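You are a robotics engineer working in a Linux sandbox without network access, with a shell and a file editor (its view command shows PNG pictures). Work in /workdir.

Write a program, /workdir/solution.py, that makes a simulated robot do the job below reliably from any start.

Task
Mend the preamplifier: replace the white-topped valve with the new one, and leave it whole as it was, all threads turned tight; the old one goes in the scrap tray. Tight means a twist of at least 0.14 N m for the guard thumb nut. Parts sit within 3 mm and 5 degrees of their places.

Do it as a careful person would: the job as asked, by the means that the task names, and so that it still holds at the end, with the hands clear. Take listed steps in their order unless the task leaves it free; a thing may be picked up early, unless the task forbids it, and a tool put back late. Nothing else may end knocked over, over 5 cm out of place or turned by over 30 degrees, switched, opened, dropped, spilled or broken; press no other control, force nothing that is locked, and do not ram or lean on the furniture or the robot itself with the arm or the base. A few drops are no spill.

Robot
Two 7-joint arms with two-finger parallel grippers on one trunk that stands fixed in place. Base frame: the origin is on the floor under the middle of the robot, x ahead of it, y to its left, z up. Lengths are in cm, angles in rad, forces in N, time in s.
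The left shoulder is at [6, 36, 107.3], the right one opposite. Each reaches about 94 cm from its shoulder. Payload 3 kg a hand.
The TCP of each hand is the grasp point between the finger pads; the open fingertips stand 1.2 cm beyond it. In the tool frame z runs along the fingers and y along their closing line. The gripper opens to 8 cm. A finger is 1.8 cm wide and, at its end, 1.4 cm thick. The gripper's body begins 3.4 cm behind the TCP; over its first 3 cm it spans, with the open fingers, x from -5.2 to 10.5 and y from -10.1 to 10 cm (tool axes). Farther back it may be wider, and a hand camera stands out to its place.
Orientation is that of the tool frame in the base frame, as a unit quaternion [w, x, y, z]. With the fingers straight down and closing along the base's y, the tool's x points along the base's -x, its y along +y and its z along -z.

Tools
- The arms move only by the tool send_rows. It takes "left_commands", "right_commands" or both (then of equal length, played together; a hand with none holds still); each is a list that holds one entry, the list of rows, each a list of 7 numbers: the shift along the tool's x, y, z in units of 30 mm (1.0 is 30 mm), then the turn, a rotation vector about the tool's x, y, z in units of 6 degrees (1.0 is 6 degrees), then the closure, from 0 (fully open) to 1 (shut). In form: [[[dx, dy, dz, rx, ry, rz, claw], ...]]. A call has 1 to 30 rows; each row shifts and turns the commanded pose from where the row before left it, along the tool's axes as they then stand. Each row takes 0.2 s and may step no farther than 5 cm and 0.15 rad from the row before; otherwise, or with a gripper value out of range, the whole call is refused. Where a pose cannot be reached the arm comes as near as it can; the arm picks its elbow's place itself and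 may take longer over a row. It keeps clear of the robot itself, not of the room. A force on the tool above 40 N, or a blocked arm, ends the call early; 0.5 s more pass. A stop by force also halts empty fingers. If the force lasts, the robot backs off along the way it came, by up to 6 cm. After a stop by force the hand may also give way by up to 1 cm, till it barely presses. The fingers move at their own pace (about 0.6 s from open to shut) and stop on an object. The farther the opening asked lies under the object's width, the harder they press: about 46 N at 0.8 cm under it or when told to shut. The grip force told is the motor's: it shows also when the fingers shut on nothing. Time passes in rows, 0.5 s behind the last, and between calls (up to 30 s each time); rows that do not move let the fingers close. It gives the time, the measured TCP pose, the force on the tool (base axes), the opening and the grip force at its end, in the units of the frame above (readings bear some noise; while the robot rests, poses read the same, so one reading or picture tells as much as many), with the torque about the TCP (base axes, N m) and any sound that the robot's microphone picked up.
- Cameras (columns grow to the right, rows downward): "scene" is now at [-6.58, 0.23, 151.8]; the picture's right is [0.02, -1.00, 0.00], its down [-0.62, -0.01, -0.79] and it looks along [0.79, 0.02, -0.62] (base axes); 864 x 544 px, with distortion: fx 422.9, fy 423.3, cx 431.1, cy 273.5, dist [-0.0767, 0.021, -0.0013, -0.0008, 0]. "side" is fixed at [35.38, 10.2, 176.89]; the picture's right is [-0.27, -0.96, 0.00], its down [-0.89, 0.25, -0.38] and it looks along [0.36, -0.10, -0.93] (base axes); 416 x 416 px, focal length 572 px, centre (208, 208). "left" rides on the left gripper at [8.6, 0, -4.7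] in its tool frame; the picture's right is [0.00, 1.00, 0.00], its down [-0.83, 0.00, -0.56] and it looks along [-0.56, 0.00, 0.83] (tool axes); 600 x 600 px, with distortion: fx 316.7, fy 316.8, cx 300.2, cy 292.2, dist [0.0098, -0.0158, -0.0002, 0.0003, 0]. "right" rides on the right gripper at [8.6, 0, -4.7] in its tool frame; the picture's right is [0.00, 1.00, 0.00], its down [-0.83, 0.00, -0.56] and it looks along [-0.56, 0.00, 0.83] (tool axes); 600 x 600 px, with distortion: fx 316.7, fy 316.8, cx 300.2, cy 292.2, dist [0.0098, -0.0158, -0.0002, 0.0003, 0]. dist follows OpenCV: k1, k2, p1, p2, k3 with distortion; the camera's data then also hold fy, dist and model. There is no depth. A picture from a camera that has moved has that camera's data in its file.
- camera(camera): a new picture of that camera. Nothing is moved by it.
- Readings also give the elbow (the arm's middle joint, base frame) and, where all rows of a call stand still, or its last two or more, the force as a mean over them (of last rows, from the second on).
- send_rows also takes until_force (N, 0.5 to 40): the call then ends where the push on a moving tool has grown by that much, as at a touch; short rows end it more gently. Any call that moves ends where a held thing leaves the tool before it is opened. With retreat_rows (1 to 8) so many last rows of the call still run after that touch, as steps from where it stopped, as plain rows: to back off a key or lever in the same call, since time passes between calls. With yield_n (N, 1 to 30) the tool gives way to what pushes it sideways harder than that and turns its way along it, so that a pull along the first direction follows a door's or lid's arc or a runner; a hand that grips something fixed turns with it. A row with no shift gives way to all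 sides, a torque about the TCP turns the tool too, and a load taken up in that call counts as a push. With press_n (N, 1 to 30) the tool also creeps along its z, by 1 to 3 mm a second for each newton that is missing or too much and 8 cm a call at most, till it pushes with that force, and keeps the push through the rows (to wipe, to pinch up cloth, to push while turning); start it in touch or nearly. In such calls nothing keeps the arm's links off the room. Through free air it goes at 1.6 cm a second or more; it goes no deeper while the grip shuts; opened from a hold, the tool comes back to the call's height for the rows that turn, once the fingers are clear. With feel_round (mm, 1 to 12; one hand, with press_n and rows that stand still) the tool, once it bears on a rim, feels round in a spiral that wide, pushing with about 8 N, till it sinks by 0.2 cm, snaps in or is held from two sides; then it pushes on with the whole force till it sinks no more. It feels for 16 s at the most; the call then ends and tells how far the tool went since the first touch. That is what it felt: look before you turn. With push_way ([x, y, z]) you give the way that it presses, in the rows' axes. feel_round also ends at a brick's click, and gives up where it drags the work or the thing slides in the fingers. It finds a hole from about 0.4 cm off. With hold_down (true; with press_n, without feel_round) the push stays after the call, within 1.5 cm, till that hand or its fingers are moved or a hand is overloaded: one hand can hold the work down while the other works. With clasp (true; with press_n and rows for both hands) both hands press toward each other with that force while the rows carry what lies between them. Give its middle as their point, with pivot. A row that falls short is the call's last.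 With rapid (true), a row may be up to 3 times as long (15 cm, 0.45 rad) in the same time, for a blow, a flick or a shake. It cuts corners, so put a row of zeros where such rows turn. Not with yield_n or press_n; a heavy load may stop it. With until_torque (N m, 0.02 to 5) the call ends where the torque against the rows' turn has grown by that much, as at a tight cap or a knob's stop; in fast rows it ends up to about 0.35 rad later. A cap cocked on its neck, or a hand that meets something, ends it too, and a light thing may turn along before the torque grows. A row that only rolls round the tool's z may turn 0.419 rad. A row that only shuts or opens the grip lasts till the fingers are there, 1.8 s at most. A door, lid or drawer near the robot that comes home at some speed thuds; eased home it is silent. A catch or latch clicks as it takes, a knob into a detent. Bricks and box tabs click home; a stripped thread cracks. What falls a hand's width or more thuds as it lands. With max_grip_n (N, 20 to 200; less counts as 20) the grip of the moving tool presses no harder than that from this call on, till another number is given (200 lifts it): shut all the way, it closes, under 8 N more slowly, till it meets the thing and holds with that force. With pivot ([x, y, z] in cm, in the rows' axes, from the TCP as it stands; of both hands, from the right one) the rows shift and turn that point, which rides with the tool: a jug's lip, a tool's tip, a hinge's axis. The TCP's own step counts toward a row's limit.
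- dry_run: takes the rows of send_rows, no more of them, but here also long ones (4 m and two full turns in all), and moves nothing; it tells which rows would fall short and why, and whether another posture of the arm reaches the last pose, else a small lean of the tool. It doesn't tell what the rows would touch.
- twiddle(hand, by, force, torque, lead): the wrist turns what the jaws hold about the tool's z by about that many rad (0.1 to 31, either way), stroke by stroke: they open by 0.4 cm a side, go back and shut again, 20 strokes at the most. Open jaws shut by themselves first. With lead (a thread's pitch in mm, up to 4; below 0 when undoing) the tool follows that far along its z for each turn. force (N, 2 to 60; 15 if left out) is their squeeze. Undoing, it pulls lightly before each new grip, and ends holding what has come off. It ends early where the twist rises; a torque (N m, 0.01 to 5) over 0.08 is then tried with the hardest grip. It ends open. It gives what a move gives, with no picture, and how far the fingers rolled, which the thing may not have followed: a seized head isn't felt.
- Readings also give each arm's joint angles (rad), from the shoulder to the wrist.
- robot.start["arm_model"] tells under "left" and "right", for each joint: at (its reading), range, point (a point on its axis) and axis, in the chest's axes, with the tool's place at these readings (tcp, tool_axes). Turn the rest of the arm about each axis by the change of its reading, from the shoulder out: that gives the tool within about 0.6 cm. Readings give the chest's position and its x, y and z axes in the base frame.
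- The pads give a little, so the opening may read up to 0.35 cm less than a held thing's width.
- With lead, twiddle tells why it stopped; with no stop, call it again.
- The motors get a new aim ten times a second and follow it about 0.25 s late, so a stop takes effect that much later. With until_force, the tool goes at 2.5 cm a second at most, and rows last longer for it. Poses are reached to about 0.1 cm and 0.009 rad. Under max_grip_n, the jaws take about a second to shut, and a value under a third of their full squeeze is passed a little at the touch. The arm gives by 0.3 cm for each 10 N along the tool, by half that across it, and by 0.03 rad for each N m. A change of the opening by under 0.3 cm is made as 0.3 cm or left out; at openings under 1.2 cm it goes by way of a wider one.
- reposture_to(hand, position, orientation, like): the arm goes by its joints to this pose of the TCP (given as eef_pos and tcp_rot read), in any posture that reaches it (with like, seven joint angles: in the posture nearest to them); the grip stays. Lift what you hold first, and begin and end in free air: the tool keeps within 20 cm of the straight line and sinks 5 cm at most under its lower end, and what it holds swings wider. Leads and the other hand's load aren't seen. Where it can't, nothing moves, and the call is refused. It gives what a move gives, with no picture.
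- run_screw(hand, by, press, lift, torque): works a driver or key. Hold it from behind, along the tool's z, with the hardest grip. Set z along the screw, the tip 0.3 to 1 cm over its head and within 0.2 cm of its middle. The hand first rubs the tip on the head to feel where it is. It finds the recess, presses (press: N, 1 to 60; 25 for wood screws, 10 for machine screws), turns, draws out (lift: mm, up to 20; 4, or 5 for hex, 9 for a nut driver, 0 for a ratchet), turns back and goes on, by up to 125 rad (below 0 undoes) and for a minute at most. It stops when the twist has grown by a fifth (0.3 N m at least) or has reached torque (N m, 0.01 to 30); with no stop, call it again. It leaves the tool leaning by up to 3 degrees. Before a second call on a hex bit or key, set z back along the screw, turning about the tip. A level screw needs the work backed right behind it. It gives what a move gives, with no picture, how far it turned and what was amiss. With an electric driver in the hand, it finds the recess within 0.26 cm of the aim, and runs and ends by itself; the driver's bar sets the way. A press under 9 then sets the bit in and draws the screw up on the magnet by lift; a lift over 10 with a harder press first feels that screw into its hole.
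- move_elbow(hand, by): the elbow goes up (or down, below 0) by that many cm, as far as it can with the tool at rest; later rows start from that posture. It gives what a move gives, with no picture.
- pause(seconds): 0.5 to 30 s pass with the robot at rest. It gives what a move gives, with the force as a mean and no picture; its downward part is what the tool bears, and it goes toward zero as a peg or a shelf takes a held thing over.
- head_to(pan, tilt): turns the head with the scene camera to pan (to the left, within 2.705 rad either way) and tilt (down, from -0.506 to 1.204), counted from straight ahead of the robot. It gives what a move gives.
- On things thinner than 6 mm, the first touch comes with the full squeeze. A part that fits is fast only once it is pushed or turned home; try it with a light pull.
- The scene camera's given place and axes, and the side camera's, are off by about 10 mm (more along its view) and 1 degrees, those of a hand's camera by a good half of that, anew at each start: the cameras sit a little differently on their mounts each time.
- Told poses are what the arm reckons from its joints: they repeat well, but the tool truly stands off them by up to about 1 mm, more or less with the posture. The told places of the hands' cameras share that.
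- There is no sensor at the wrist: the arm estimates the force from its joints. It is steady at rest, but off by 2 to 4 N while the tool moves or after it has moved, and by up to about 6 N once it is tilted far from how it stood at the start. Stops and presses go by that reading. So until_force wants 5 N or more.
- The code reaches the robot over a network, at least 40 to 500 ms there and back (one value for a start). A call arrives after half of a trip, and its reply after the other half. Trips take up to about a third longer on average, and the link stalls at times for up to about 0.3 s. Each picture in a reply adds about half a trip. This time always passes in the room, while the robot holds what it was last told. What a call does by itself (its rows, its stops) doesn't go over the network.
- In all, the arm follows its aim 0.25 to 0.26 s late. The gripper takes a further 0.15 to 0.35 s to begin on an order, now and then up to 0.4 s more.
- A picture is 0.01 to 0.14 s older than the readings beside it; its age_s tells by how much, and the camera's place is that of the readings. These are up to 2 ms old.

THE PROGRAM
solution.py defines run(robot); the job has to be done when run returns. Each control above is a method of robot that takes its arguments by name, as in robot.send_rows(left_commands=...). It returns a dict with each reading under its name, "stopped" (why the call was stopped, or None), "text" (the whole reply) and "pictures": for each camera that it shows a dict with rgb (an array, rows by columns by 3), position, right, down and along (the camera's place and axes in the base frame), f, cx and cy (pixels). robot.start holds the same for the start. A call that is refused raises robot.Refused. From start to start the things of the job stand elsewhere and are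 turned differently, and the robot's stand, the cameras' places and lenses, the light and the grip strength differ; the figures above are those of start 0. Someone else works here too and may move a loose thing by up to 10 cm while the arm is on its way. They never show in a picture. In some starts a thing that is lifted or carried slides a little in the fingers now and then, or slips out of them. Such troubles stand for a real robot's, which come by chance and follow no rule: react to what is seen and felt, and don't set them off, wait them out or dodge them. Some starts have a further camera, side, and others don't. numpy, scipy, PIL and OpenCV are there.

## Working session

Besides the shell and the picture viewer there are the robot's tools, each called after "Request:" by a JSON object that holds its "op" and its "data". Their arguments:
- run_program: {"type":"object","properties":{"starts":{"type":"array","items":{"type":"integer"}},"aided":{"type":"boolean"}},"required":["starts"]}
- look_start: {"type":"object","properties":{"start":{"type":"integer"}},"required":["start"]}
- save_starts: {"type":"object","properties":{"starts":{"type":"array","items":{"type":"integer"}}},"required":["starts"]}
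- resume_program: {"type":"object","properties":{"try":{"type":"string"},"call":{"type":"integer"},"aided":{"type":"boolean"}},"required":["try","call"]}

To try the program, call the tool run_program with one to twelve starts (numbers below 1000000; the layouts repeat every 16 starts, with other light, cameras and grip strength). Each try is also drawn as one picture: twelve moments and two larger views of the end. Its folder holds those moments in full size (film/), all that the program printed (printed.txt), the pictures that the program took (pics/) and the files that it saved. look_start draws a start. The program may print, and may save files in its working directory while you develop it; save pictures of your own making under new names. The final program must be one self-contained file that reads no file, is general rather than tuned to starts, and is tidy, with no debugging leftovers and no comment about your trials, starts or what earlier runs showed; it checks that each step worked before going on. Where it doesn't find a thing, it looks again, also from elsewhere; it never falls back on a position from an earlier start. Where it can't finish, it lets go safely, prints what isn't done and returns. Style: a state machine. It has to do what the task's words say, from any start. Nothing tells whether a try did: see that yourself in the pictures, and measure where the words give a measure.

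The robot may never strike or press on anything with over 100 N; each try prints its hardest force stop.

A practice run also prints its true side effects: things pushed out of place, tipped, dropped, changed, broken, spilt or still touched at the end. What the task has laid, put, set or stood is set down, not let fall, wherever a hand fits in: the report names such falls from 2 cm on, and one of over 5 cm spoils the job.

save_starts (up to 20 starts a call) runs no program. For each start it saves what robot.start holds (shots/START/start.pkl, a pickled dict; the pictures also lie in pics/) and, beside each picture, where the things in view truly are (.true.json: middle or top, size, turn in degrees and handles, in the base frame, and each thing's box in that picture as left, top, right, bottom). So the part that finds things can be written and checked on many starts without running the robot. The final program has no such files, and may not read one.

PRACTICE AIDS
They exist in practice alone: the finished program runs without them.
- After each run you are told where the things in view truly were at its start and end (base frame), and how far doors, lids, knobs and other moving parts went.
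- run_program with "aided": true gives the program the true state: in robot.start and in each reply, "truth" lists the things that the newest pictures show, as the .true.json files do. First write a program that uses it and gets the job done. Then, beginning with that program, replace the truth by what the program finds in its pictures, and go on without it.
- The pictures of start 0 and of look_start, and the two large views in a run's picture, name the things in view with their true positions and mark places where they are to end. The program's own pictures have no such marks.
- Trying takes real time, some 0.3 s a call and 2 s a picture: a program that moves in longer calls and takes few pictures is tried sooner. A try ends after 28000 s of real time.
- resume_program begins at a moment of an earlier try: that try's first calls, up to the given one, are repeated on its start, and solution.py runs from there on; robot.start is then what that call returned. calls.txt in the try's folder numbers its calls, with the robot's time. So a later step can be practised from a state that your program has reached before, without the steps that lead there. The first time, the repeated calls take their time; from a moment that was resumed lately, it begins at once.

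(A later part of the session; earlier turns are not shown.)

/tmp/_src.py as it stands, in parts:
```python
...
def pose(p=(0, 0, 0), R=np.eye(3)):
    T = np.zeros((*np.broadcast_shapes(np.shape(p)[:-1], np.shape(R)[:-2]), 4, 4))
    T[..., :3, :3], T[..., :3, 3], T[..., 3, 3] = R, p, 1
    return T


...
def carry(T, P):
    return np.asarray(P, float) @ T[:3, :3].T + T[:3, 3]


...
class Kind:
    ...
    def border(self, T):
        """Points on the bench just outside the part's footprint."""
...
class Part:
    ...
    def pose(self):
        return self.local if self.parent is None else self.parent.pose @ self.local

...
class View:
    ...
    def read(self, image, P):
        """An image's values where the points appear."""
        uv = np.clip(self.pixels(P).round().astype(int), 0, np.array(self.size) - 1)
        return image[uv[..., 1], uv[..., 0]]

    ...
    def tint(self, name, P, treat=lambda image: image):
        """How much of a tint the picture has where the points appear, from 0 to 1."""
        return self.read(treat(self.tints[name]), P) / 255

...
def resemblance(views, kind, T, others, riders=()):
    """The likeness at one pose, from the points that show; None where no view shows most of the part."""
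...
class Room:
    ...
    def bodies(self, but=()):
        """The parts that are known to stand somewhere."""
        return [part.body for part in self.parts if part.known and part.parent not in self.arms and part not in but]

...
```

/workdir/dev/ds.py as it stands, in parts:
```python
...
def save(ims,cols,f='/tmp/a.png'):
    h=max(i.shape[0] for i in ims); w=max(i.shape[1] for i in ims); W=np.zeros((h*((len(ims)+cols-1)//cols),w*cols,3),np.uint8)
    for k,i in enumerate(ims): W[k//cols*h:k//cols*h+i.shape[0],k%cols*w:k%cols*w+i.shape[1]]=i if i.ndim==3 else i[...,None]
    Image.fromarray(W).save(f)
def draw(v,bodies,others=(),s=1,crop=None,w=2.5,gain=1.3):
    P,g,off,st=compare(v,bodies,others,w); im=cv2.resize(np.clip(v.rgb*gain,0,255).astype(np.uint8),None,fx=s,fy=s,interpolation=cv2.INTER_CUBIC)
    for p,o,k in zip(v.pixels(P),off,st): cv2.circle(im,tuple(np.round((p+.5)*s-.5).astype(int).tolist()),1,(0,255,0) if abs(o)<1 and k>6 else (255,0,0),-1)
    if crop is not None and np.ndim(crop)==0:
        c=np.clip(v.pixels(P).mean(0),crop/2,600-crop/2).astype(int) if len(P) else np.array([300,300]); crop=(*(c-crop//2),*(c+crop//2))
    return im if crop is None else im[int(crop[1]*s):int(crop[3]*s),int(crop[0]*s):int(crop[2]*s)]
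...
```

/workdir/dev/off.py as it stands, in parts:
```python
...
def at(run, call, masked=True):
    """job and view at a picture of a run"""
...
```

```bash
cd /workdir && sed -n 300,600p src/60_job.py; cat dev/hooks.py dev/off.py dev/lg.sh
```

```text
            self.drag(valve, VALVE_ANYHOW, VALVE_ASTRIDE)
            return self.take_stock(self.amp.pose[:3, 3])
        self.park(valve, [(self.holder.middle, 9)], lambda goals: self.suit(valve, goals, ways) - np.abs(goals[:, 1, 2]) / 2)

    def stand_valve(self):
        valve, seats = self.new, all_round(self.holder.pose @ IN_HOLDER)
        if valve.parent in (self.holder, self.amp):
            return State.UNDO_NUTS
        self.need(valve, self.holder)
        placer = self.nearest_arm(self.holder.middle)
        fitting = self.rate(placer, valve, seats, VALVE_CROSSWISE, 4).max(1) > -np.inf
        ways = [(placer, list(itertools.compress(VALVE_CROSSWISE, fitting))), (self.other(placer), [VALVE_BY_BASE])]
        if valve.parent and not self.holds(valve, (*VALVE_CROSSWISE, VALVE_BY_BASE, VALVE_BY_TOP)):
            self.lay_handier(valve, ways)
        if not any(self.take(valve, grips, seats if arm is placer else (), [arm]) for arm, grips in ways):
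            self.lay_handier(valve, ways)
            return State.STAND_VALVE
        if self.has_slid(valve) > 0.7 and self.grips[valve] is not VALVE_BY_TOP:
            self.lay_handier(valve, ways)
            return State.STAND_VALVE
        if self.grips[valve] is VALVE_BY_BASE:
            self.hand_over(valve, VALVE_BY_TOP)
        self.into_holder(all_round(self.holder.pose @ IN_HOLDER))
        return State.UNDO_NUTS

    def scrap_valve(self):
        valve, taker = self.old, self.nearest_arm(self.tray.middle)
        if valve.parent is self.tray or valve.lost:
            if self.tray_is_filled():
                valve.attach(self.tray)
                self.room.parts[:] = [part for part in self.room.parts if part is not valve]
                return State.FIT_VALVE
            self.drop(valve)
            self.room.parts[:] = dict.fromkeys([*self.room.parts, valve])
            raise Trouble("the old valve is not in the tray")
        self.need(self.tray)
        if not (self.take(valve, VALVE_GRIPS, arms=[self.other(taker)], lifts=(5, 0)) if valve.parent
                else self.take(valve, [VALVE_BY_BASE])):
            raise Trouble("no grip suits the old valve")
        if self.grips[valve] is not VALVE_BY_BASE:
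            self.hand_over(valve, VALVE_BY_BASE)
        arm, goal = valve.parent, self.place_in_tray(valve)
        if goal is None:
            raise Trouble("the tray can't be reached")
        local = inv(self.tray.pose) @ goal
        self.travel(arm, raised(goal @ inv(valve.local), 5))
        self.review(arm, self.tray)
        arm.settle(raised(self.tray.pose @ local @ inv(valve.local), 5))
        self.way_out = arm, arm.pose[:3, 3]
        arm.creep(self.tray.pose @ local @ inv(valve.local))
        self.let_go(valve, self.tray, None, 8)
        self.room.parts.remove(valve)
        return State.SCRAP_VALVE

    def place_in_tray(self, valve):
        """The lowest pose within the tray's walls at which the fingers can open over its rim."""
        low, high = np.array([(-1.3, -0.9, 2.9, -30, -10, -30), (1.3, 0.9, 5.2, 30, 25, 30)])
        rows = np.vstack([[(0, 0, z, 0, dip, 0) for z in np.arange(3.0, 4.0, 0.1) for dip in (4, 8, 12)],
                          np.random.default_rng(0).uniform(low, high, (2500, 6))])
        places = np.array([shift(x, y, z) @ turn(EZ, yaw) @ turn(EY, 90 + dip) @ turn(EZ, roll) @ shift(z=-4.1)
                           for x, y, z, yaw, dip, roll in rows])
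        P = places[:, :3, :3] @ VALVE.skin.T + places[:, :3, 3:]
        fingers = carry(inv(valve.local), skin(finger_shapes(VALVE_BY_BASE.opening), 9))
        inside = ((np.abs(P[:, :2]).max(2) < TRAY_INSIDE[:2] - 0.35).all(1) & (P[:, 2].min(1) > TRAY_INSIDE[2] + 0.5)
                  & ((places[:, 2, :3] @ fingers.T).min(1) + places[:, 2, 3] > TRAY_RIM + 0.35))
        costs = (np.abs(rows - (0, 0, 0, 0, 12, 0)) @ (0.1, 0.3, 2.0, 0.01, 0.03, 0.01))[inside]
        goals = np.concatenate([self.tray.pose @ turn(EZ, yaw) @ places[inside] for yaw in (0, 180)])
        return self.best_goal(valve, goals, 4, np.tile(costs, 2))

    def tray_is_filled(self):
        """Whether something covers a good part of the tray's red floor."""
        arm = self.nearest_arm(self.tray.middle)
        for yaw in (0, 50 * arm.side):
            view = self.gaze(arm, self.tray.middle, yaw, 20)
            if view:
                self.review(arm, self.tray, view)
                floor = carry(self.tray.pose, lattice(np.linspace(-5, 5, 21), np.linspace(-2.5, 2.5, 11), [2.0]))
                if view.tint("red", floor[view.shows(floor)]).mean() < 0.87:
                    return True
        return False

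    def find_stripe(self, arm):
        """Looks round the valve in the holder till two views agree on its stripe, and turns its model's -x side to that."""
        valve, yaws, sightings = self.new, [yaw * arm.side for yaw in (0, 75, -75, -135, 130, 35, -40)], []
        for _ in range(12):
            view = yaws and self.gaze(arm, carry(valve.pose, (0, 0, 3)), yaws.pop(0), 17)
            if not view:
                continue
            T, support = self.measure([self.review(arm, self.holder, view)], valve, 0.1)
            if support > 0.25:
                valve.pose = T
            angle, square = stripe(view, valve.pose, self.room.bodies([valve]))
            if angle is None:
                continue
            angle, yaw = angle + heading(valve.pose[:3, 0]) - 180, heading(-arm.pose[:3, 0])
            agreeing = [(a, s) for a, s, y in sightings if abs(wrap(a - angle)) < 14 and abs(wrap(y - yaw)) > 12]
            if agreeing:
                weights = np.array([(s - 0.4) ** 3 for _, s in [(angle, square), *agreeing]])
                angle += weights @ [0, *(wrap(a - angle) for a, _ in agreeing)] / weights.sum()
                valve.pose = valve.pose @ turn(EZ, angle - heading(valve.pose[:3, 0]))
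                return True
            sightings.append((angle, square, yaw))
            yaws[:0] = [angle] if abs(wrap(angle - yaw)) > 20 else [yaw - 22 * np.sign(wrap(yaw - angle) or 1)]
        return False

    def fit_valve(self):
        valve, seat = self.new, self.old.seat
        if valve in self.fast:
            return State.FIT_SHIELD
        if valve.parent is self.amp and not self.take(valve, VALVE_GRIPS):
            raise Trouble("the loose valve can't be reached")
        if valve.parent in self.arms:
            self.into_holder(all_round(self.holder.pose @ IN_HOLDER))
        if valve.parent is not self.holder:
            return State.STAND_VALVE
        found = self.find_stripe(self.nearest_arm(valve.middle))
        if not (found and self.take(valve, VALVE_GRIPS, [self.amp.pose @ seat])):
            goals = [valve.pose @ turn(EZ, yaw) for yaw in (-135, -90, 90, 135, 180)]
            if not self.take(valve, VALVE_GRIPS, goals):
                raise Trouble("no grip suits the valve in the holder")
            self.into_holder(goals)
            return State.FIT_VALVE
        self.holder.kind = HOLDER
        goal = self.feel_in(valve, self.amp, seat, INTO_SOCKET)
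        self.snap_home(valve, (27, 30))
        self.fast.add(valve)
        self.let_go(valve, self.amp, goal, 5)
        return State.FIT_SHIELD

    # ------------------------------------------------------------ the guard

    def is_aside(self, part):
        return part.parent is None and part.known and part.pose[2, 3] - part.kind.rest[2, 3] < self.room.height + 0.3

    def reach_for_nut(self, nut):
        choice = self.choose(nut, NUT_GRIPS, joint_room=1.5)
        if choice is None:
            raise Trouble(f"the {nut.name} can't be reached")
        self.reach_for(choice[0], nut, choice[1])
        return choice

    def undo_nuts(self):
        for nut in self.nuts:
            if nut.parent is self.amp:
                arm, grip = self.reach_for_nut(nut)
                if not any("come off" in arm.twiddle(by=-12.5, force=20, torque=0.5, lead=-PITCH_MM)["text"] for _ in range(6)):
                    raise Trouble(f"the {nut.name} does not come off")
                nut.pose = arm.pose @ inv(grip.pose)
                self.close_on(arm, nut, grip)
                self.lift(arm, 3)
            self.take_off(nut, NUT_GRIPS, 3)
        return State.LIFT_PLATE

    def take_off(self, part, grips, lift):
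        if not self.is_aside(part):
            if not self.take(part, ASLANT[part.kind] if part.dropped else grips, lifts=(lift, 0)):
                raise Trouble(f"the {part.name} can't be reached")
            self.set_aside(part)

    def lift_plate(self):
        self.take_off(self.plate, PLATE_GRIPS, 4)
        return State.LIFT_SHIELD

    def lift_shield(self):
        self.take_off(self.shield, SHIELD_GRIPS, 10)
        return State.SCRAP_VALVE

    def rearrange(self, part, grips):
        """Lays a part down anew, so that it can be taken by one of the grips; one that has toppled is turned over."""
        if self.take(part, UPENDING.get(part.kind, []), lifts=(3, 0)) or self.take(part, ASLANT[part.kind], lifts=(3, 0)):
            grips = UPENDING.get(part.kind, grips)
            ways = [(self.nearest_arm(self.amp.middle), grips[::1 + len(grips) // 7])]
            self.park(part, [(self.holder.middle, 6)], lambda goals: self.suit(part, goals, ways))
        elif part is self.plate:
            self.drag(part, PLATE_GRIPS, PLATE_BEARINGS)
        else:
            raise Trouble(f"the {part.name} can't be reached")

    def put_back(self, part, grips, seats, socket, joint_room=0.45):
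        """Fetches a part and lowers it onto the first of the lists of seats that can be reached. It stays in the hand."""
        for locals_ in seats if part.kind is part.kinds[0] else ():
            goals = [self.amp.pose @ local for local in locals_]
            if self.take(part, grips, goals, lifts=(4, socket.depth + 2)) and self.holds(part, grips):
                goal = self.best_goal(part, goals, socket.depth + 2, 0.0, joint_room)
                if goal is not None:
                    return self.feel_in(part, self.amp, inv(self.amp.pose) @ goal, socket)
        self.rearrange(part, grips)
        raise Replan(f"the {part.name} had to be laid down anew")

    def fit_shield(self):
        shield = self.shield
        if shield not in self.fast:
            if shield.parent is self.amp:
                self.take(shield, SHIELD_GRIPS, lifts=(10, 0))
            goal = self.put_back(shield, SHIELD_GRIPS, ([shield.seat], all_round(shield.seat, 45)), OVER_VALVE)
            self.snap_home(shield, (18, 27, 30))
            self.fast.add(shield)
            self.let_go(shield, self.amp, goal, 4.5)
        return State.FIT_PLATE

    def fit_plate(self):
        plate = self.plate
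        if plate.parent is not self.amp:
            goal = self.put_back(plate, PLATE_GRIPS, ([plate.seat], all_round(plate.seat, 180)), OVER_STUDS)
            self.let_go(plate, self.amp, goal, 4)
        return State.TIGHTEN_NUTS

    def proves_tight(self, arm):
        """Turns the nut between the fingers slowly with the hardest grip; a tight one resists almost at once."""
        arm.jaws(0)
        stopped = arm.play(path(arm.pose, arm.pose @ turn(EZ, 22), degrees=0.8)[0], until_torque=TIGHT)
        arm.jaws(NUT_GRIPS[0].opening)
        return bool(stopped) and "torque" in stopped

    def tighten_nuts(self):
        for nut in self.nuts[::-1]:
            if nut in self.fast:
                continue
            if nut.parent is self.amp:
                arm = self.reach_for_nut(nut)[0]
            else:
                self.put_back(nut, NUT_GRIPS, [all_round(raised(nut.seat, THREAD), 30)], ON_STUD, 1.5)
                arm = nut.parent
                if self.has_slid(nut) > 0.3:
                    hand = nut.pose @ self.grips[nut].pose
                    arm.jaws(self.grips[nut].opening)
                    arm.move(hand)
            nut.attach(self.amp, self.amp.pose @ nut.seat)
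            for done in range(6):
                reply = arm.twiddle(by=12.5 if done < 3 else 6, force=35, torque=TIGHT, lead=PITCH_MM)
                if (reply["stopped"] or done > 2) and self.proves_tight(arm):
                    break
            else:
                raise Trouble(f"the {nut.name} does not come tight")
            self.fast.add(nut)
            self.back_out()
        return State.INSPECT

    def inspect(self):
        """Looks at the finished guard from two sides: each of its parts has to sit as low as it did."""
        arm = self.nearest_arm(self.amp.middle)
        views = list(filter(None, [self.gaze(arm, carry(self.amp.pose, (0, 0, 13)), yaw, 17, 20) for yaw in (-25, 25)]))
        for view in views[-1:]:
            self.review(arm, self.amp, view)
        for part in (self.plate, *self.nuts) if views else ():
            move, support = fit(views, [part.body], part.pose, (0.1, 0.1, 0.3, 0, 0, 0), self.room.bodies([part]))
            self.seen(part, move, support)
            if support < 0.3 or move[2, 3] > 0.35:
                self.fast.discard(part)
                print(f"The {part.name} does not look seated.")
                return State.TIGHTEN_NUTS
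        return State.DONE

    def seen(self, part, move, support):
        pass


def run(robot):
    Job(robot).run()


# ======== dev hooks: logging against the truth, state dumps for resuming
import os, pickle, time, traceback, glob, json
np.set_printoptions(suppress=True, precision=2, linewidth=200)
_log = open("log.txt", "w", buffering=1)
_J, _N, _CPU = [None], [0], [time.process_time()]
TRUE = {"guard plate": ("guard plate", .49), "shield": ("valve shield", 4.33), "left nut": ("guard thumb nut", .75), "right nut": ("guard thumb nut", .75),
        "new valve": ("valve", 4.1), "old valve": ("white-topped valve", 4.1), "holder": ("valve holder", 1.), "scrap tray": ("scrap tray", 1.2)}
def log(*a):
    t = _J[0].arms[0].readings["time_s"] if _J[0] else 0
    print(f"[{_N[0]} {t:.0f}s]", *a, file=_log)
def terr(part, T=None, frame_=None):
    if part.name not in TRUE: return ""
    name, z = TRUE[part.name]; T = part.pose if T is None else T; c = carry(T, (0, 0, z))
    ts = [t for t in _J[0].arms[0].readings.get("truth", []) if t["name"] == name and "centre" in t]
    if not ts: return ""
    t = min(ts, key=lambda t: np.linalg.norm(t["centre"] - c)); e = c - t["centre"]
    return f"ERR {e if frame_ is None else e @ frame_[:3, :3]} yaw {heading(T[:3, 0]):.1f}/{t['yaw']} tilt {between(T[:3, 2], EZ):.1f}/{t['tilt']}"
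def wrap_(cls, name, after=None, before=None):
    f = getattr(cls, name)
    def g(self, *a, **k):
        if before: before(self, *a, **k)
        r = f(self, *a, **k)
        if after: after(self, r, *a, **k)
        return r
    setattr(cls, name, g)
def _call(self, r, tool, **k):
    _N[0] += 1
    extra = [l[:200] for l in r["text"].split("\n") if l.strip() and not l.startswith(("stops so far", "left_", "right_", "chest", "head", "time_s", "truth", "left joints", "right joints"))]
    if tool == "camera": extra = []
    if tool == "twiddle" or "until_torque" in k: extra.append(f"STOPPED={r['stopped']}")
    extra = [e.split("; the commanded")[0].replace("the force on the tool changed by as much as was asked", "TOUCH").replace(f" ({self.name} hand)", "") for e in extra]
    if any(w in e for e in extra for w in ("leant", "blocked", "heard", "left the tool")): log("  NOTE", *extra)
    opts = {a: b for a, b in k.items() if not a.endswith("commands") and a not in ("hand", "camera", "position", "orientation", "like")}
    rows = k.get(self.name + "_commands", [[]])[0]
    cpu = time.process_time() - _CPU[0]; _CPU[0] += cpu
    log(f"    {self.name[0]} {tool} {len(rows) or ''} {opts or ''} p={self.pose[:3, 3]} yaw={heading(-self.pose[:3, 0]):.1f} lean={between(self.pose[:3, 2], -EZ):.1f} F={self.reading('ft_force')} Mz={self.reading('moment')[2]:.2f} gap={self.gap} q={self.reading('joint angles')} cpu={cpu:.1f}", *extra)
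wrap_(Arm, "call", _call)
def _pre(s, poses, **o): s._pred = s.trace(poses, s.reading("joint angles"))[0] if len(poses) > 7 and not o else None
def _post(s, r, poses, **o):
    if s._pred is not None and not r:
        q = s.reading("joint angles"); e = s.chain.forward(np.array([q, s._pred]))[1][:, 3, 1]
        if np.abs(q - s._pred).max() > 0.25 or abs(e[0] - e[1]) > 2 or s.side * e[0] > s.elbow_room + 1: log(f"  PRED {s.name} dq={q - s._pred} elbow {e} room {s.elbow_room:.0f}")
wrap_(Arm, "play", _post, _pre)
wrap_(Worker, "measure", lambda s, r, views, part, *a, **k: log(f"  measure {part.name} sup={r[1]:.2f} d={r[0][:3, 3] - part.pose[:3, 3]} at {r[0][:3, 3]} {heading(r[0][:3, 0]):.2f}", terr(part, r[0])))
wrap_(Worker, "confirm", lambda s, r, views, part, *a, **k: r is False and log(f"  NOT CONFIRMED {part.name}"))
wrap_(Worker, "seek", lambda s, r, views, part, *a, **k: log(f"  seek {part.name} {r}", *(([k for k, v in KINDS.items() if v is part.kind][0], part.pose[:3, 3], terr(part)) if r else ())))
wrap_(Worker, "slide", lambda s, r, arm, part, view: log(f"  {'SLIDE' if r.any() else 'hold'} {part.name} move={r} belief", terr(part, None, arm.pose)))
wrap_(Worker, "sink", lambda s, r, part, goal, w: log(f"  sink {part.name} {r} off={(part.pose[:3, 3] - goal[:3, 3])} yaw={heading((inv(goal) @ part.pose)[:3, 0]):.2f}"))
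wrap_(Worker, "vantage", lambda s, r, arm, part: apart(r, arm.pose)[0] > 0.1 and log(f"  vantage {part.name} {(r[:3, 3] - arm.pose[:3, 3])}"))
wrap_(Room, "wriggle", lambda s, r, arm: log(f"  WRIGGLE {arm.name} {apart(arm.pose, r[-1])}"))
wrap_(Arm, "press", lambda s, r, force, rows, *a, **o: o and log(f"  felt round {s.readings['text'].split('first touch: ')[-1][:22].split(chr(10))[0]}"))
wrap_(Worker, "choose", lambda s, r, part, *a, **k: log(f"  choose {part.name}", r and (r[0].name, r[1].pose[:3, 3], r[1].pose[:3, 2])))
wrap_(Worker, "let_go", before=lambda s, part, parent, T, lift: log(f"  let go {part.name} {part.pose[:3, 3]}", None if T is None else T[:3, 3]))
wrap_(Job, "calibrate", lambda s, r, views, sp: log(f"  calibrated n={len(views)} amp {s.amp.pose[:3, 3]} {heading(s.amp.pose[:3, 0]):.2f} fix {views[0].camera.fix[:3, 3]} {np.degrees(rotvec(views[0].camera.fix))}", terr(s.shield)))
wrap_(Job, "find_stripe", lambda s, r, arm: log(f"  stripe {r}", terr(s.new)))
wrap_(Job, "recover", before=lambda s, state, trouble: log(f"TROUBLE {state.name}: {trouble}"))
wrap_(Job, "seen", before=lambda s, part, move, sup: log(f"  inspect {part.name} sup={sup:.2f} move={move[:3, 3]}"))
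wrap_(Job, "proves_tight", lambda s, r, arm: log(f"  proves_tight {r}"))
wrap_(Job, "tray_is_filled", lambda s, r: log(f"  tray filled {r}"))
wrap_(Worker, "look_below", lambda s, r, part, seats: log(f"  look_below {part.name} -> {part.parent and part.parent.name}", [(t["centre"], t["yaw"], t["tilt"]) for t in s.arms[0].readings.get("truth", []) if t["name"] == TRUE[part.name][0]]))
_stripe = stripe
def stripe(view, T, others):
    r = _stripe(view, T, others); log(f"  stripe? cam yaw {heading(-view.hand[:3, 0]):.0f}", r[0] and f"{wrap(r[0] + heading(T[:3, 0]) - 180):.1f} facing {r[1]:.2f}"); return r
KINDS = {k: v for k, v in globals().items() if isinstance(v, Kind)}
GRIPS_ = lambda: {f"{k}": v for k, v in globals().items() if isinstance(v, Grip)}
def dump(s, state, **more):
    ref = lambda p: None if p is None else p.name
    parts = [s.amp, s.tray, s.holder, s.new, s.old, s.shield, s.plate, *s.nuts]
    d = dict(state=state, parts={p.name: (ref(p.parent), p.local, p.lost, [k for k, v in KINDS.items() if v is p.kind][0], p in s.room.parts, p in s.fast, p.dropped) for p in parts},
             room=(s.room.height, s.room.corners, s.room.wood, s.room.clutter), cams=[(a.camera.fix, a.camera.wood, a.claw) for a in s.arms], model=s.arms[0].readings["arm_model"],
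             grips={p.name: tuple(g) for p, g in s.grips.items()}, call=_N[0])
    if more: d.update(more); d["room"] = (*d["room"][:2], d["room"][2].astype(np.float32), d["room"][3].astype(np.float32))
    pickle.dump(d, open(f"{'view' if more else 'state'}_{_N[0]:04d}.pkl", "wb"))
def _pic(arm, v):
    p = dict(arm.readings["pictures"][arm.name]); p["rgb"] = cv2.imencode(".png", np.ascontiguousarray(p["rgb"]))[1]
    dump(_J[0], "", pic=p, arm=arm.name, readings={k: v for k, v in arm.readings.items() if k != "pictures"})
wrap_(Arm, "picture", _pic)
for st in list(State)[:-1]:
    wrap_(Job, st.name.lower(), before=lambda s, st=st: (log(f"STATE {st.name}"), dump(s, st.name)))
def restore(robot, d):
    j = Job(robot); parts = {p.name: p for p in j.room.parts}; things = {**parts, **{a.name: a for a in j.arms}, None: None}
    for n, (parent, local, lost, kind, there, tight, *dropped) in d["parts"].items():
        p = parts[n]; p.parent, p.local, p.lost, p.kind = things[parent], local, lost, KINDS[kind]
        if not there: j.room.parts.remove(p)
        if tight: j.fast.add(p)
        p.dropped = any(dropped)
    j.room.height, j.room.corners, j.room.wood, j.room.clutter = d["room"]
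    for arm in j.arms: arm.elbow_room = max(abs(arm.shoulder[1]) + 9, (arm.side * j.room.corners[:, 1]).max() - 9.5)
    for a, c in zip(j.arms, d["cams"]): a.camera.fix, a.camera.wood, a.claw = c
    j.grips = {parts[n]: next((v for v in GRIPS_().values() if np.allclose(v.pose, g[0])), Grip(*g)) for n, g in d["grips"].items()}
    return j
def run(robot):
    try:
        if "arm_model" not in robot.start or robot.start["time_s"] > 1:
            for line in open("/workdir/dev/resume.txt").read().strip().split("\n"):
                run_, call, *code = line.split(" ", 2); folder = glob.glob(f"/workdir/runs/{run_}*")[0]
                when = [float(l.split()[1]) for l in open(folder + "/calls.txt") if l.split()[0] == call][0]
                if abs(when - robot.start["time_s"]) < 0.11: break
            d = pickle.load(open(f"{folder}/state_{int(call):04d}.pkl", "rb"))
            robot.start["arm_model"] = d["model"]; _N[0] = d["call"]
            _J[0] = j = restore(robot, d)
            if code: exec(open("/workdir/dev/" + code[0]).read(), {**globals(), "j": j})
            j.run(State[d["state"]])
        else:
            _J[0] = Job(robot); _J[0].run()
    except Exception:
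        traceback.print_exc(file=_log); raise
"""offline harness: exec sources + hooks' restore with a fake robot"""
import glob, pickle, os, sys
_src = "".join(open(f).read() for f in sorted(glob.glob("/workdir/src/*.py")))
exec(compile(_src, "/tmp/_src.py", "exec")); open("/tmp/_src.py", "w").write(_src)
np.set_printoptions(suppress=True, precision=2, linewidth=200)
KINDS = {k: v for k, v in globals().items() if isinstance(v, Kind)}
GRIPS_ = lambda: {f"{k}": v for k, v in globals().items() if isinstance(v, Grip)}
_h = open("/workdir/dev/hooks.py").read()
exec(_h[_h.index("def restore("):_h.index("def run(robot)")])
class Fake:
    class Refused(Exception): pass
    def __init__(s, n): s.start = pickle.load(open(f"/workdir/shots/{n % 16}/start.pkl", "rb"))
def load(path, n=None):
    n = int(path.split("start")[1].split("/")[0]) if n is None else n
    j = restore(Fake(n), pickle.load(open(path, "rb")))
    for a in j.arms: put(a, a.home, a.home_joints)
    return j
def put(a, T, q):
    x, y, z, w = Rotation.from_matrix(T[:3, :3]).as_quat()
    a.readings.update({f"{a.name}_eef_pos": T[:3, 3], f"{a.name}_tcp_rot": [w, x, y, z], f"{a.name}_joint angles": q})
def why(j, arm, poses, gap, lift, spare=()):
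    poses = np.array(poses)
    d = np.linalg.norm(poses[:, :3, 3] - 21 * poses[:, :3, 2] - arm.shoulder, axis=1)
    hand, fingers = j.room.clearance(arm, poses, gap, spare=spare)
    up = j.room.clearance(arm, raised(poses, lift), gap, spare=spare)[0]
    room, fore = arm.reach(poses, lift)
    print(np.column_stack([d, hand, fingers, up, room, j.room.forearm_room(arm, fore)]))
def top(j, out="/tmp/top.png", extra=()):
    im = np.full((900, 1500, 3), 255, np.uint8); f = lambda P: np.stack([750 - P[:, 1] * 10, 900 - (P[:, 0] - 35) * 10], 1).astype(int)
    for u, v in f(j.room.wood): cv2.circle(im, (u, v), 2, (200, 220, 235), -1)
    cv2.rectangle(im, *f(j.room.corners).tolist(), (0, 0, 0))
    for (u, v), z in sorted(zip(f(j.room.clutter).tolist(), j.room.clutter[:, 2]), key=lambda t: -t[1]): cv2.circle(im, (u, v), 2, (int(min(255, (z - 80) * 8)), 0, int(max(0, 255 - (z - 80) * 8))), -1)
    for p in [p for p in j.room.parts if p.placed]:
        for u, v in f(carry(p.pose, p.kind.skin)): cv2.circle(im, (u, v), 1, (0, 150, 0), -1)
    for P in extra:
        for u, v in f(P): cv2.circle(im, (u, v), 1, (255, 160, 0), -1)
    cv2.imwrite(out, im)
def at(run, call, masked=True):
    """job and view at a picture of a run"""
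    path = glob.glob(f"/workdir/runs/{run}*/view_{call:04d}.pkl")[0]; d = pickle.load(open(path, "rb")); j = load(path)
    j.arms[0].readings.update(d["readings"]); arm = j.arms[d["arm"] == "right"]
    v = View({**d["pic"], "rgb": cv2.imdecode(d["pic"]["rgb"], 1)}, arm.camera, arm.pose, arm.gap)
    v.masks.append(j.other(arm).body)
    if masked: v.masks += [p.body for p in j.room.parts if p.parent in j.arms]
    if j.room.corners is not None: v.sort_colours(j.room.wood, j.room.bodies())
    return j, arm, v
def calls(run): return sorted(int(f[-8:-4]) for f in glob.glob(f"/workdir/runs/{run}*/view_*.pkl"))
exec(open("/workdir/dev/ds.py").read())
def logged(run, call):
    """job at the last state dump up to a call, arms as the log has them"""
    import re
    d = glob.glob(f"/workdir/runs/{run}*")[0]
    f = max((f for f in glob.glob(d + "/state_*") + glob.glob(d + "/view_*") if int(f[-8:-4]) <= call), key=lambda f: (int(f[-8:-4]), "state" in f)); j = load(f)
    for l in open(d + "/log.txt"):
        m = re.match(r"\[(\d+) \d+s\]     ([lr]) .* p=\[(.*?)\].* gap=(\S+) q=\[(.*?)\]", l)
        if m and int(m[1]) <= call:
            a = j.arms[m[2] == "r"]; q = np.array(m[5].split(), float); T = a.chain.forward(q[None])[0][0]; T[:3, 3] = np.array(m[3].split(), float)
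            put(a, T, q); a.readings[f"{a.name}_finger_gap"] = float(m[4])
    return j
#!/bin/bash
# lg.sh RUN [from_call] [to_call] [v|q|s]: compact log (s = only states, troubles, probes, notes)
for f in $(ls -d /workdir/runs/$1*); do
awk -v a=${2:-0} -v b=${3:-99999} '{n=$1; gsub(/\[/,"",n); if ($1 !~ /^\[/ || (n+0>=a && n+0<=b)) print}' $f/log.txt | if [ "$4" = v ]; then grep -v " camera  \| measure \| hold " | sed -E 's/ q=\[[^]]*\]//; s/ cpu=0\.[0-9]//; s/send_rows/rows/; s/  +/ /g'; elif [ "$4" = q ]; then cat; elif [ "$4" = s ]; then grep -v "^\[[0-9]* [0-9]*s\]     [lr] \| measure \| hold \| choose " | sed -E 's/  +/ /g'; else grep -v "^\[[0-9]* [0-9]*s\]     [lr] " | sed -E 's/  +/ /g; s/ at \[[^]]*\] [-0-9.]*//'; fi | cut -c1-${W:-210}; done
```

```bash
cd /workdir && W=170 dev/lg.sh 038_start66 | grep -n -i "valve\|TROUBLE\|STATE" | head -60; cat dev/ds.py; cat runs/038_start66/printed.txt
```

```text
1:[0 0s] STATE SURVEY
10:[34 61s] seek new valve True VALVE [85.42 23.62 81.65] ERR [-0.04 -0.34 -0.02] yaw -14.8/-130.0 tilt 92.4/93
11:[34 61s] STATE STAND_VALVE
12:[34 61s] choose new valve ('left', array([-0.2 , 0. , 5.94]), array([ 0.98, 0. , -0.21]))
14:[38 80s] measure new valve sup=0.44 d=[ 0.06 -0.01 -0. ] ERR [ 0.09 -0.09 -0.02] yaw -18.5/-130.0 tilt 92.4/93
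15:[38 80s] NOT CONFIRMED new valve
16:[38 80s] seek new valve False
17:[38 80s] TROUBLE STAND_VALVE: not where it was: the new valve
21:[43 89s] seek new valve False
22:[43 89s] seek new valve False
26:[48 99s] seek new valve True VALVE [85.28 23.41 81.65] ERR [ 0.02 0.04 -0.02] yaw -23.4/-130.0 tilt 92.4/93
27:[48 99s] STATE STAND_VALVE
28:[48 99s] choose new valve None
29:[48 99s] choose new valve None
30:[48 99s] choose new valve ('left', array([-0.59, 0.08, 5.25]), array([ 0.99, -0.14, 0.02]))
32:[51 111s] measure new valve sup=0.40 d=[-0. -0.02 -0. ] ERR [-0. -0.03 -0.02] yaw -22.5/-130.0 tilt 92.4/93
33:[51 111s] NOT CONFIRMED new valve
34:[51 111s] seek new valve False
35:[51 111s] TROUBLE STAND_VALVE: not where it was: the new valve
39:[56 122s] seek new valve False
40:[56 122s] seek new valve False
44:[61 132s] seek new valve True VALVE [85.23 23.31 81.65] ERR [ 0. 0.01 -0.02] yaw -24.4/-130.0 tilt 92.4/93
45:[61 132s] STATE STAND_VALVE
46:[61 132s] choose new valve None
47:[61 132s] choose new valve None
48:[61 132s] choose new valve ('left', array([-0.68, 0.11, 5.63]), array([ 0.99, -0.16, 0.04]))
50:[64 143s] measure new valve sup=0.36 d=[0.14 0.02 0. ] ERR [ 0.12 -0.03 -0.02] yaw -23.6/-130.0 tilt 92.4/93
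51:[64 143s] NOT CONFIRMED new valve
52:[64 143s] seek new valve False
53:[64 143s] TROUBLE STAND_VALVE: not where it was: the new valve
57:[70 156s] seek new valve False
58:[70 156s] seek new valve False
62:[75 166s] seek new valve True VALVE [85.28 23.36 81.65] ERR [ 0.03 0. -0.02] yaw -23.6/-130.0 tilt 92.4/93
63:[75 166s] STATE STAND_VALVE
64:[75 166s] choose new valve None
65:[75 166s] choose new valve None
66:[75 166s] choose new valve ('left', array([-0.77, 0.13, 5.4 ]), array([ 0.98, -0.17, -0.09]))
68:[78 177s] measure new valve sup=0.42 d=[-0. -0.06 -0. ] ERR [ 0.03 -0.05 -0.02] yaw -23.6/-130.0 tilt 92.4/93
69:[78 177s] NOT CONFIRMED new valve
70:[78 177s] seek new valve False
71:[78 177s] TROUBLE STAND_VALVE: not where it was: the new valve
75:[83 187s] seek new valve False
76:[83 187s] seek new valve True VALVE [103.67 -28.6 81.65] ERR [ 18.16 -52.76 -0.02] yaw -11.9/-130.0 tilt 92.4/93
77:[83 187s] STATE STAND_VALVE
78:[83 187s] choose new valve None
79:[83 187s] choose new valve None
80:[83 187s] choose new valve None
81:[83 187s] choose new valve None
82:[83 187s] TROUBLE STAND_VALVE: the new valve can't be reached
86:[89 210s] measure new valve sup=0.61 d=[ 0.09 -0.04 0. ] ERR [ 18.24 -52.83 -0.02] yaw -11.5/-130.0 tilt 92.4/93
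87:[89 210s] STATE STAND_VALVE
88:[89 210s] choose new valve None
89:[89 210s] choose new valve None
90:[89 210s] choose new valve None
91:[89 210s] choose new valve None
92:[89 210s] TROUBLE STAND_VALVE: the new valve can't be reached
96:[95 233s] measure new valve sup=0.61 d=[0.04 0.02 0. ] ERR [ 18.28 -52.82 -0.02] yaw -11.4/-130.0 tilt 92.4/93
97:[95 233s] STATE STAND_VALVE
98:[95 233s] choose new valve None
99:[95 233s] choose new valve None
# dataset access (dev only)
import glob,json,os
from PIL import Image
np.set_printoptions(suppress=True,precision=2,linewidth=170)
def edges_near(v,uv,n,w): return nearest_edges(slopes(v,uv,n,w)) if len(uv) else (np.zeros(0),np.zeros(0))
def compare(v,bodies,others,w):
    P,uv,n,g=outline(v,bodies,others); return (P,g,*edges_near(v,uv,n,w))
def pic(path):
    path=path.replace('.png','').replace('.json','')
    d=json.load(open(path+'.json')); d['rgb']=np.array(Image.open(path+'.png').convert('RGB')); return d
class Cam:
    def __init__(s): s.fix=np.eye(4)
def survey(n):
    d=glob.glob(f'/workdir/runs/01[678]_start{n}')[0]; D=json.load(open(d+'/data.json'))
    fs=sorted(f for f in glob.glob(d+'/pics/*.png') if '/000_' not in f); cams={'left':Camera(),'right':Camera()}; out={}
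    for f,(tag,h,T,gap) in zip(fs,D['log']):
        out.setdefault(tag+(h[0] if tag=='cal' else ''),[]).append(View(pic(f),cams[h],np.array(T),gap))
    return out,D['seen'],cams
def save(ims,cols,f='/tmp/a.png'):
    h=max(i.shape[0] for i in ims); w=max(i.shape[1] for i in ims); W=np.zeros((h*((len(ims)+cols-1)//cols),w*cols,3),np.uint8)
    for k,i in enumerate(ims): W[k//cols*h:k//cols*h+i.shape[0],k%cols*w:k%cols*w+i.shape[1]]=i if i.ndim==3 else i[...,None]
    Image.fromarray(W).save(f)
def draw(v,bodies,others=(),s=1,crop=None,w=2.5,gain=1.3):
    P,g,off,st=compare(v,bodies,others,w); im=cv2.resize(np.clip(v.rgb*gain,0,255).astype(np.uint8),None,fx=s,fy=s,interpolation=cv2.INTER_CUBIC)
    for p,o,k in zip(v.pixels(P),off,st): cv2.circle(im,tuple(np.round((p+.5)*s-.5).astype(int).tolist()),1,(0,255,0) if abs(o)<1 and k>6 else (255,0,0),-1)
    if crop is not None and np.ndim(crop)==0:
        c=np.clip(v.pixels(P).mean(0),crop/2,600-crop/2).astype(int) if len(P) else np.array([300,300]); crop=(*(c-crop//2),*(c+crop//2))
    return im if crop is None else im[int(crop[1]*s):int(crop[3]*s),int(crop[0]*s):int(crop[2]*s)]
def dimfit(cases,par,free,widths=(3,2,2),damp=5):
    """cases: [(view, par->bodies, others)]; numeric fit of shape parameters"""
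    for w in widths:
        Js=[];rs=[];ws=[]
        for v,f,others in cases:
            def pts(p):
                out=[]
                for sh,T in f(p):
                    loc=carry(inv(T),v.eye[:3,3])
                    for s in sh:
                        for P,D in s.outline(loc,.3): out.append((carry(T,P),D@T[:3,:3].T))
                return out
            A=pts(par); P=np.vstack([a[0] for a in A]); D=np.vstack([a[1] for a in A]); ok=v.shows(P,[*f(par),*others],6)
            if ok.sum()<3: continue
            uv=v.pixels(P[ok]); n=unit(v.pixels(P[ok]+.01*D[ok])-uv)[:,::-1]*(1,-1); off,st=edges_near(v,uv,n,w); J=[]
            for k in free:
                B=pts({**par,k:par[k]+1e-5}); P2=np.vstack([b[0] if a[0].shape==b[0].shape else a[0] for a,b in zip(A,B)])
                J.append(((v.pixels(P2[ok])-uv)*n).sum(1)/1e-5)
            Js.append(np.array(J).T); rs.append(off); ws.append(np.clip((st-4)/10,0,1))
        J=np.vstack(Js);r=np.concatenate(rs);w0=np.concatenate(ws);x=np.zeros(len(free))
        for it in range(8):
            W=w0/(1+((r-J@x)*(1 if it else .4)/max(.45,w/5))**2)**2
            x=np.linalg.solve(J.T@(J*W[:,None])+np.eye(len(free))*damp,J.T@(W*r))
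        for k,d in zip(free,x): par[k]+=d
    return np.median(np.abs(r-J@x)[w0>.5])
Trying to stand the new valve in the holder: not where it was: the new valve
Trying to stand the new valve in the holder: not where it was: the new valve
Trying to stand the new valve in the holder: not where it was: the new valve
Trying to stand the new valve in the holder: not where it was: the new valve
Trying to stand the new valve in the holder: the new valve can't be reached
Trying to stand the new valve in the holder: the new valve can't be reached
Trying to stand the new valve in the holder: the new valve can't be reached
Trying to stand the new valve in the holder: the new valve can't be reached
Trying to stand the new valve in the holder: the new valve can't be reached
Trying to stand the new valve in the holder: the new valve can't be reached
Trying to stand the new valve in the holder: the new valve can't be reached
Trying to stand the new valve in the holder: the new valve can't be reached
Trying to stand the new valve in the holder: the new valve can't be reached
Trying to stand the new valve in the holder: the new valve can't be reached
Trying to stand the new valve in the holder: the new valve can't be reached
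Not done: stand the new valve in the holder; undo the thumb nuts; take off the guard plate; take off the shield; put the old valve in the scrap tray; fit the new valve; put the shield back; put the guard plate back; tighten the thumb nuts; check the work
```

```bash
cd /workdir && cat > /tmp/t.py <<'E'
exec(open('/workdir/dev/off.py').read())
ims=[]
for c in (38,51,64,43,48,89):
    j,arm,v=at('038_start66',c)
    p=j.new
    others=j.room.bodies([p])
    print(c,p.pose[:3,3], 'res',resemblance([v],p.kind,p.pose,others), [ (t, v.tint(t,carry(p.pose,P)).round(1)) for t,P in p.kind.tints.items()], v.tint('wood',p.kind.border(p.pose)).mean(), v.camera.wood)
    ims.append(draw(v,[p.body],others,s=2,crop=280))
save(ims,3)
E
OMP_NUM_THREADS=1 python3 /tmp/t.py
```

```text
38 [85.42 23.62 81.65] res 0.3903470763305322 [('black', array([1. , 0. , 1. , 1. , 0.1, 0.3, 0. , 0. ])), ('grey', array([1., 1., 1., 1., 1., 1., 1., 1., 1., 1., 1., 1., 1., 1., 1., 0.]))] 0.8578431372549019 [94.83 79.13 60.21]
51 [85.28 23.41 81.65] res 0.4441265859284891 [('black', array([1. , 1. , 1. , 0.5, 0. , 0.1, 0. , 0. ])), ('grey', array([1., 1., 1., 1., 1., 1., 1., 1., 1., 1., 1., 1., 1., 1., 1., 1.]))] 0.891764705882353 [79.81 66.34 49.7 ]
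64 [85.23 23.31 81.65] res 0.4857843137254902 [('black', array([1. , 0.8, 1. , 0.8, 0. , 0.3, 0. , 0. ])), ('grey', array([1., 1., 1., 1., 1., 1., 1., 1., 1., 1., 1., 1., 1., 1., 1., 1.]))] 0.8241176470588236 [80.82 67.18 50.72]
43 [85.42 23.62 81.65] res None [('black', array([0., 0., 0., 0., 0., 0., 0., 0.])), ('grey', array([0., 1., 1., 1., 0., 1., 1., 1., 0., 1., 1., 1., 0., 1., 1., 1.]))] 0.19039215686274508 [122.8  100.62  78.15]
48 [85.42 23.62 81.65] res 0.9686274509803922 [('black', array([1., 1., 1., 1., 1., 1., 1., 1.])), ('grey', array([1. , 1. , 1. , 1. , 1. , 1. , 1. , 1. , 1. , 1. , 1. , 0.9, 1. , 1. , 1. , 0.6]))] 0.65 [102.28  84.97  65.42]
89 [103.67 -28.6   81.65] res 0.5143488401896705 [('black', array([1. , 1. , 0.1, 0. , 1. , 1. , 1. , 1. ])), ('grey', array([1. , 1. , 1. , 1. , 0.7, 1. , 1. , 1. , 1. , 1. , 1. , 1. , 0.5, 1. , 1. , 1. ]))] 0.5215686274509804 [121.92  99.75  77.46]
```

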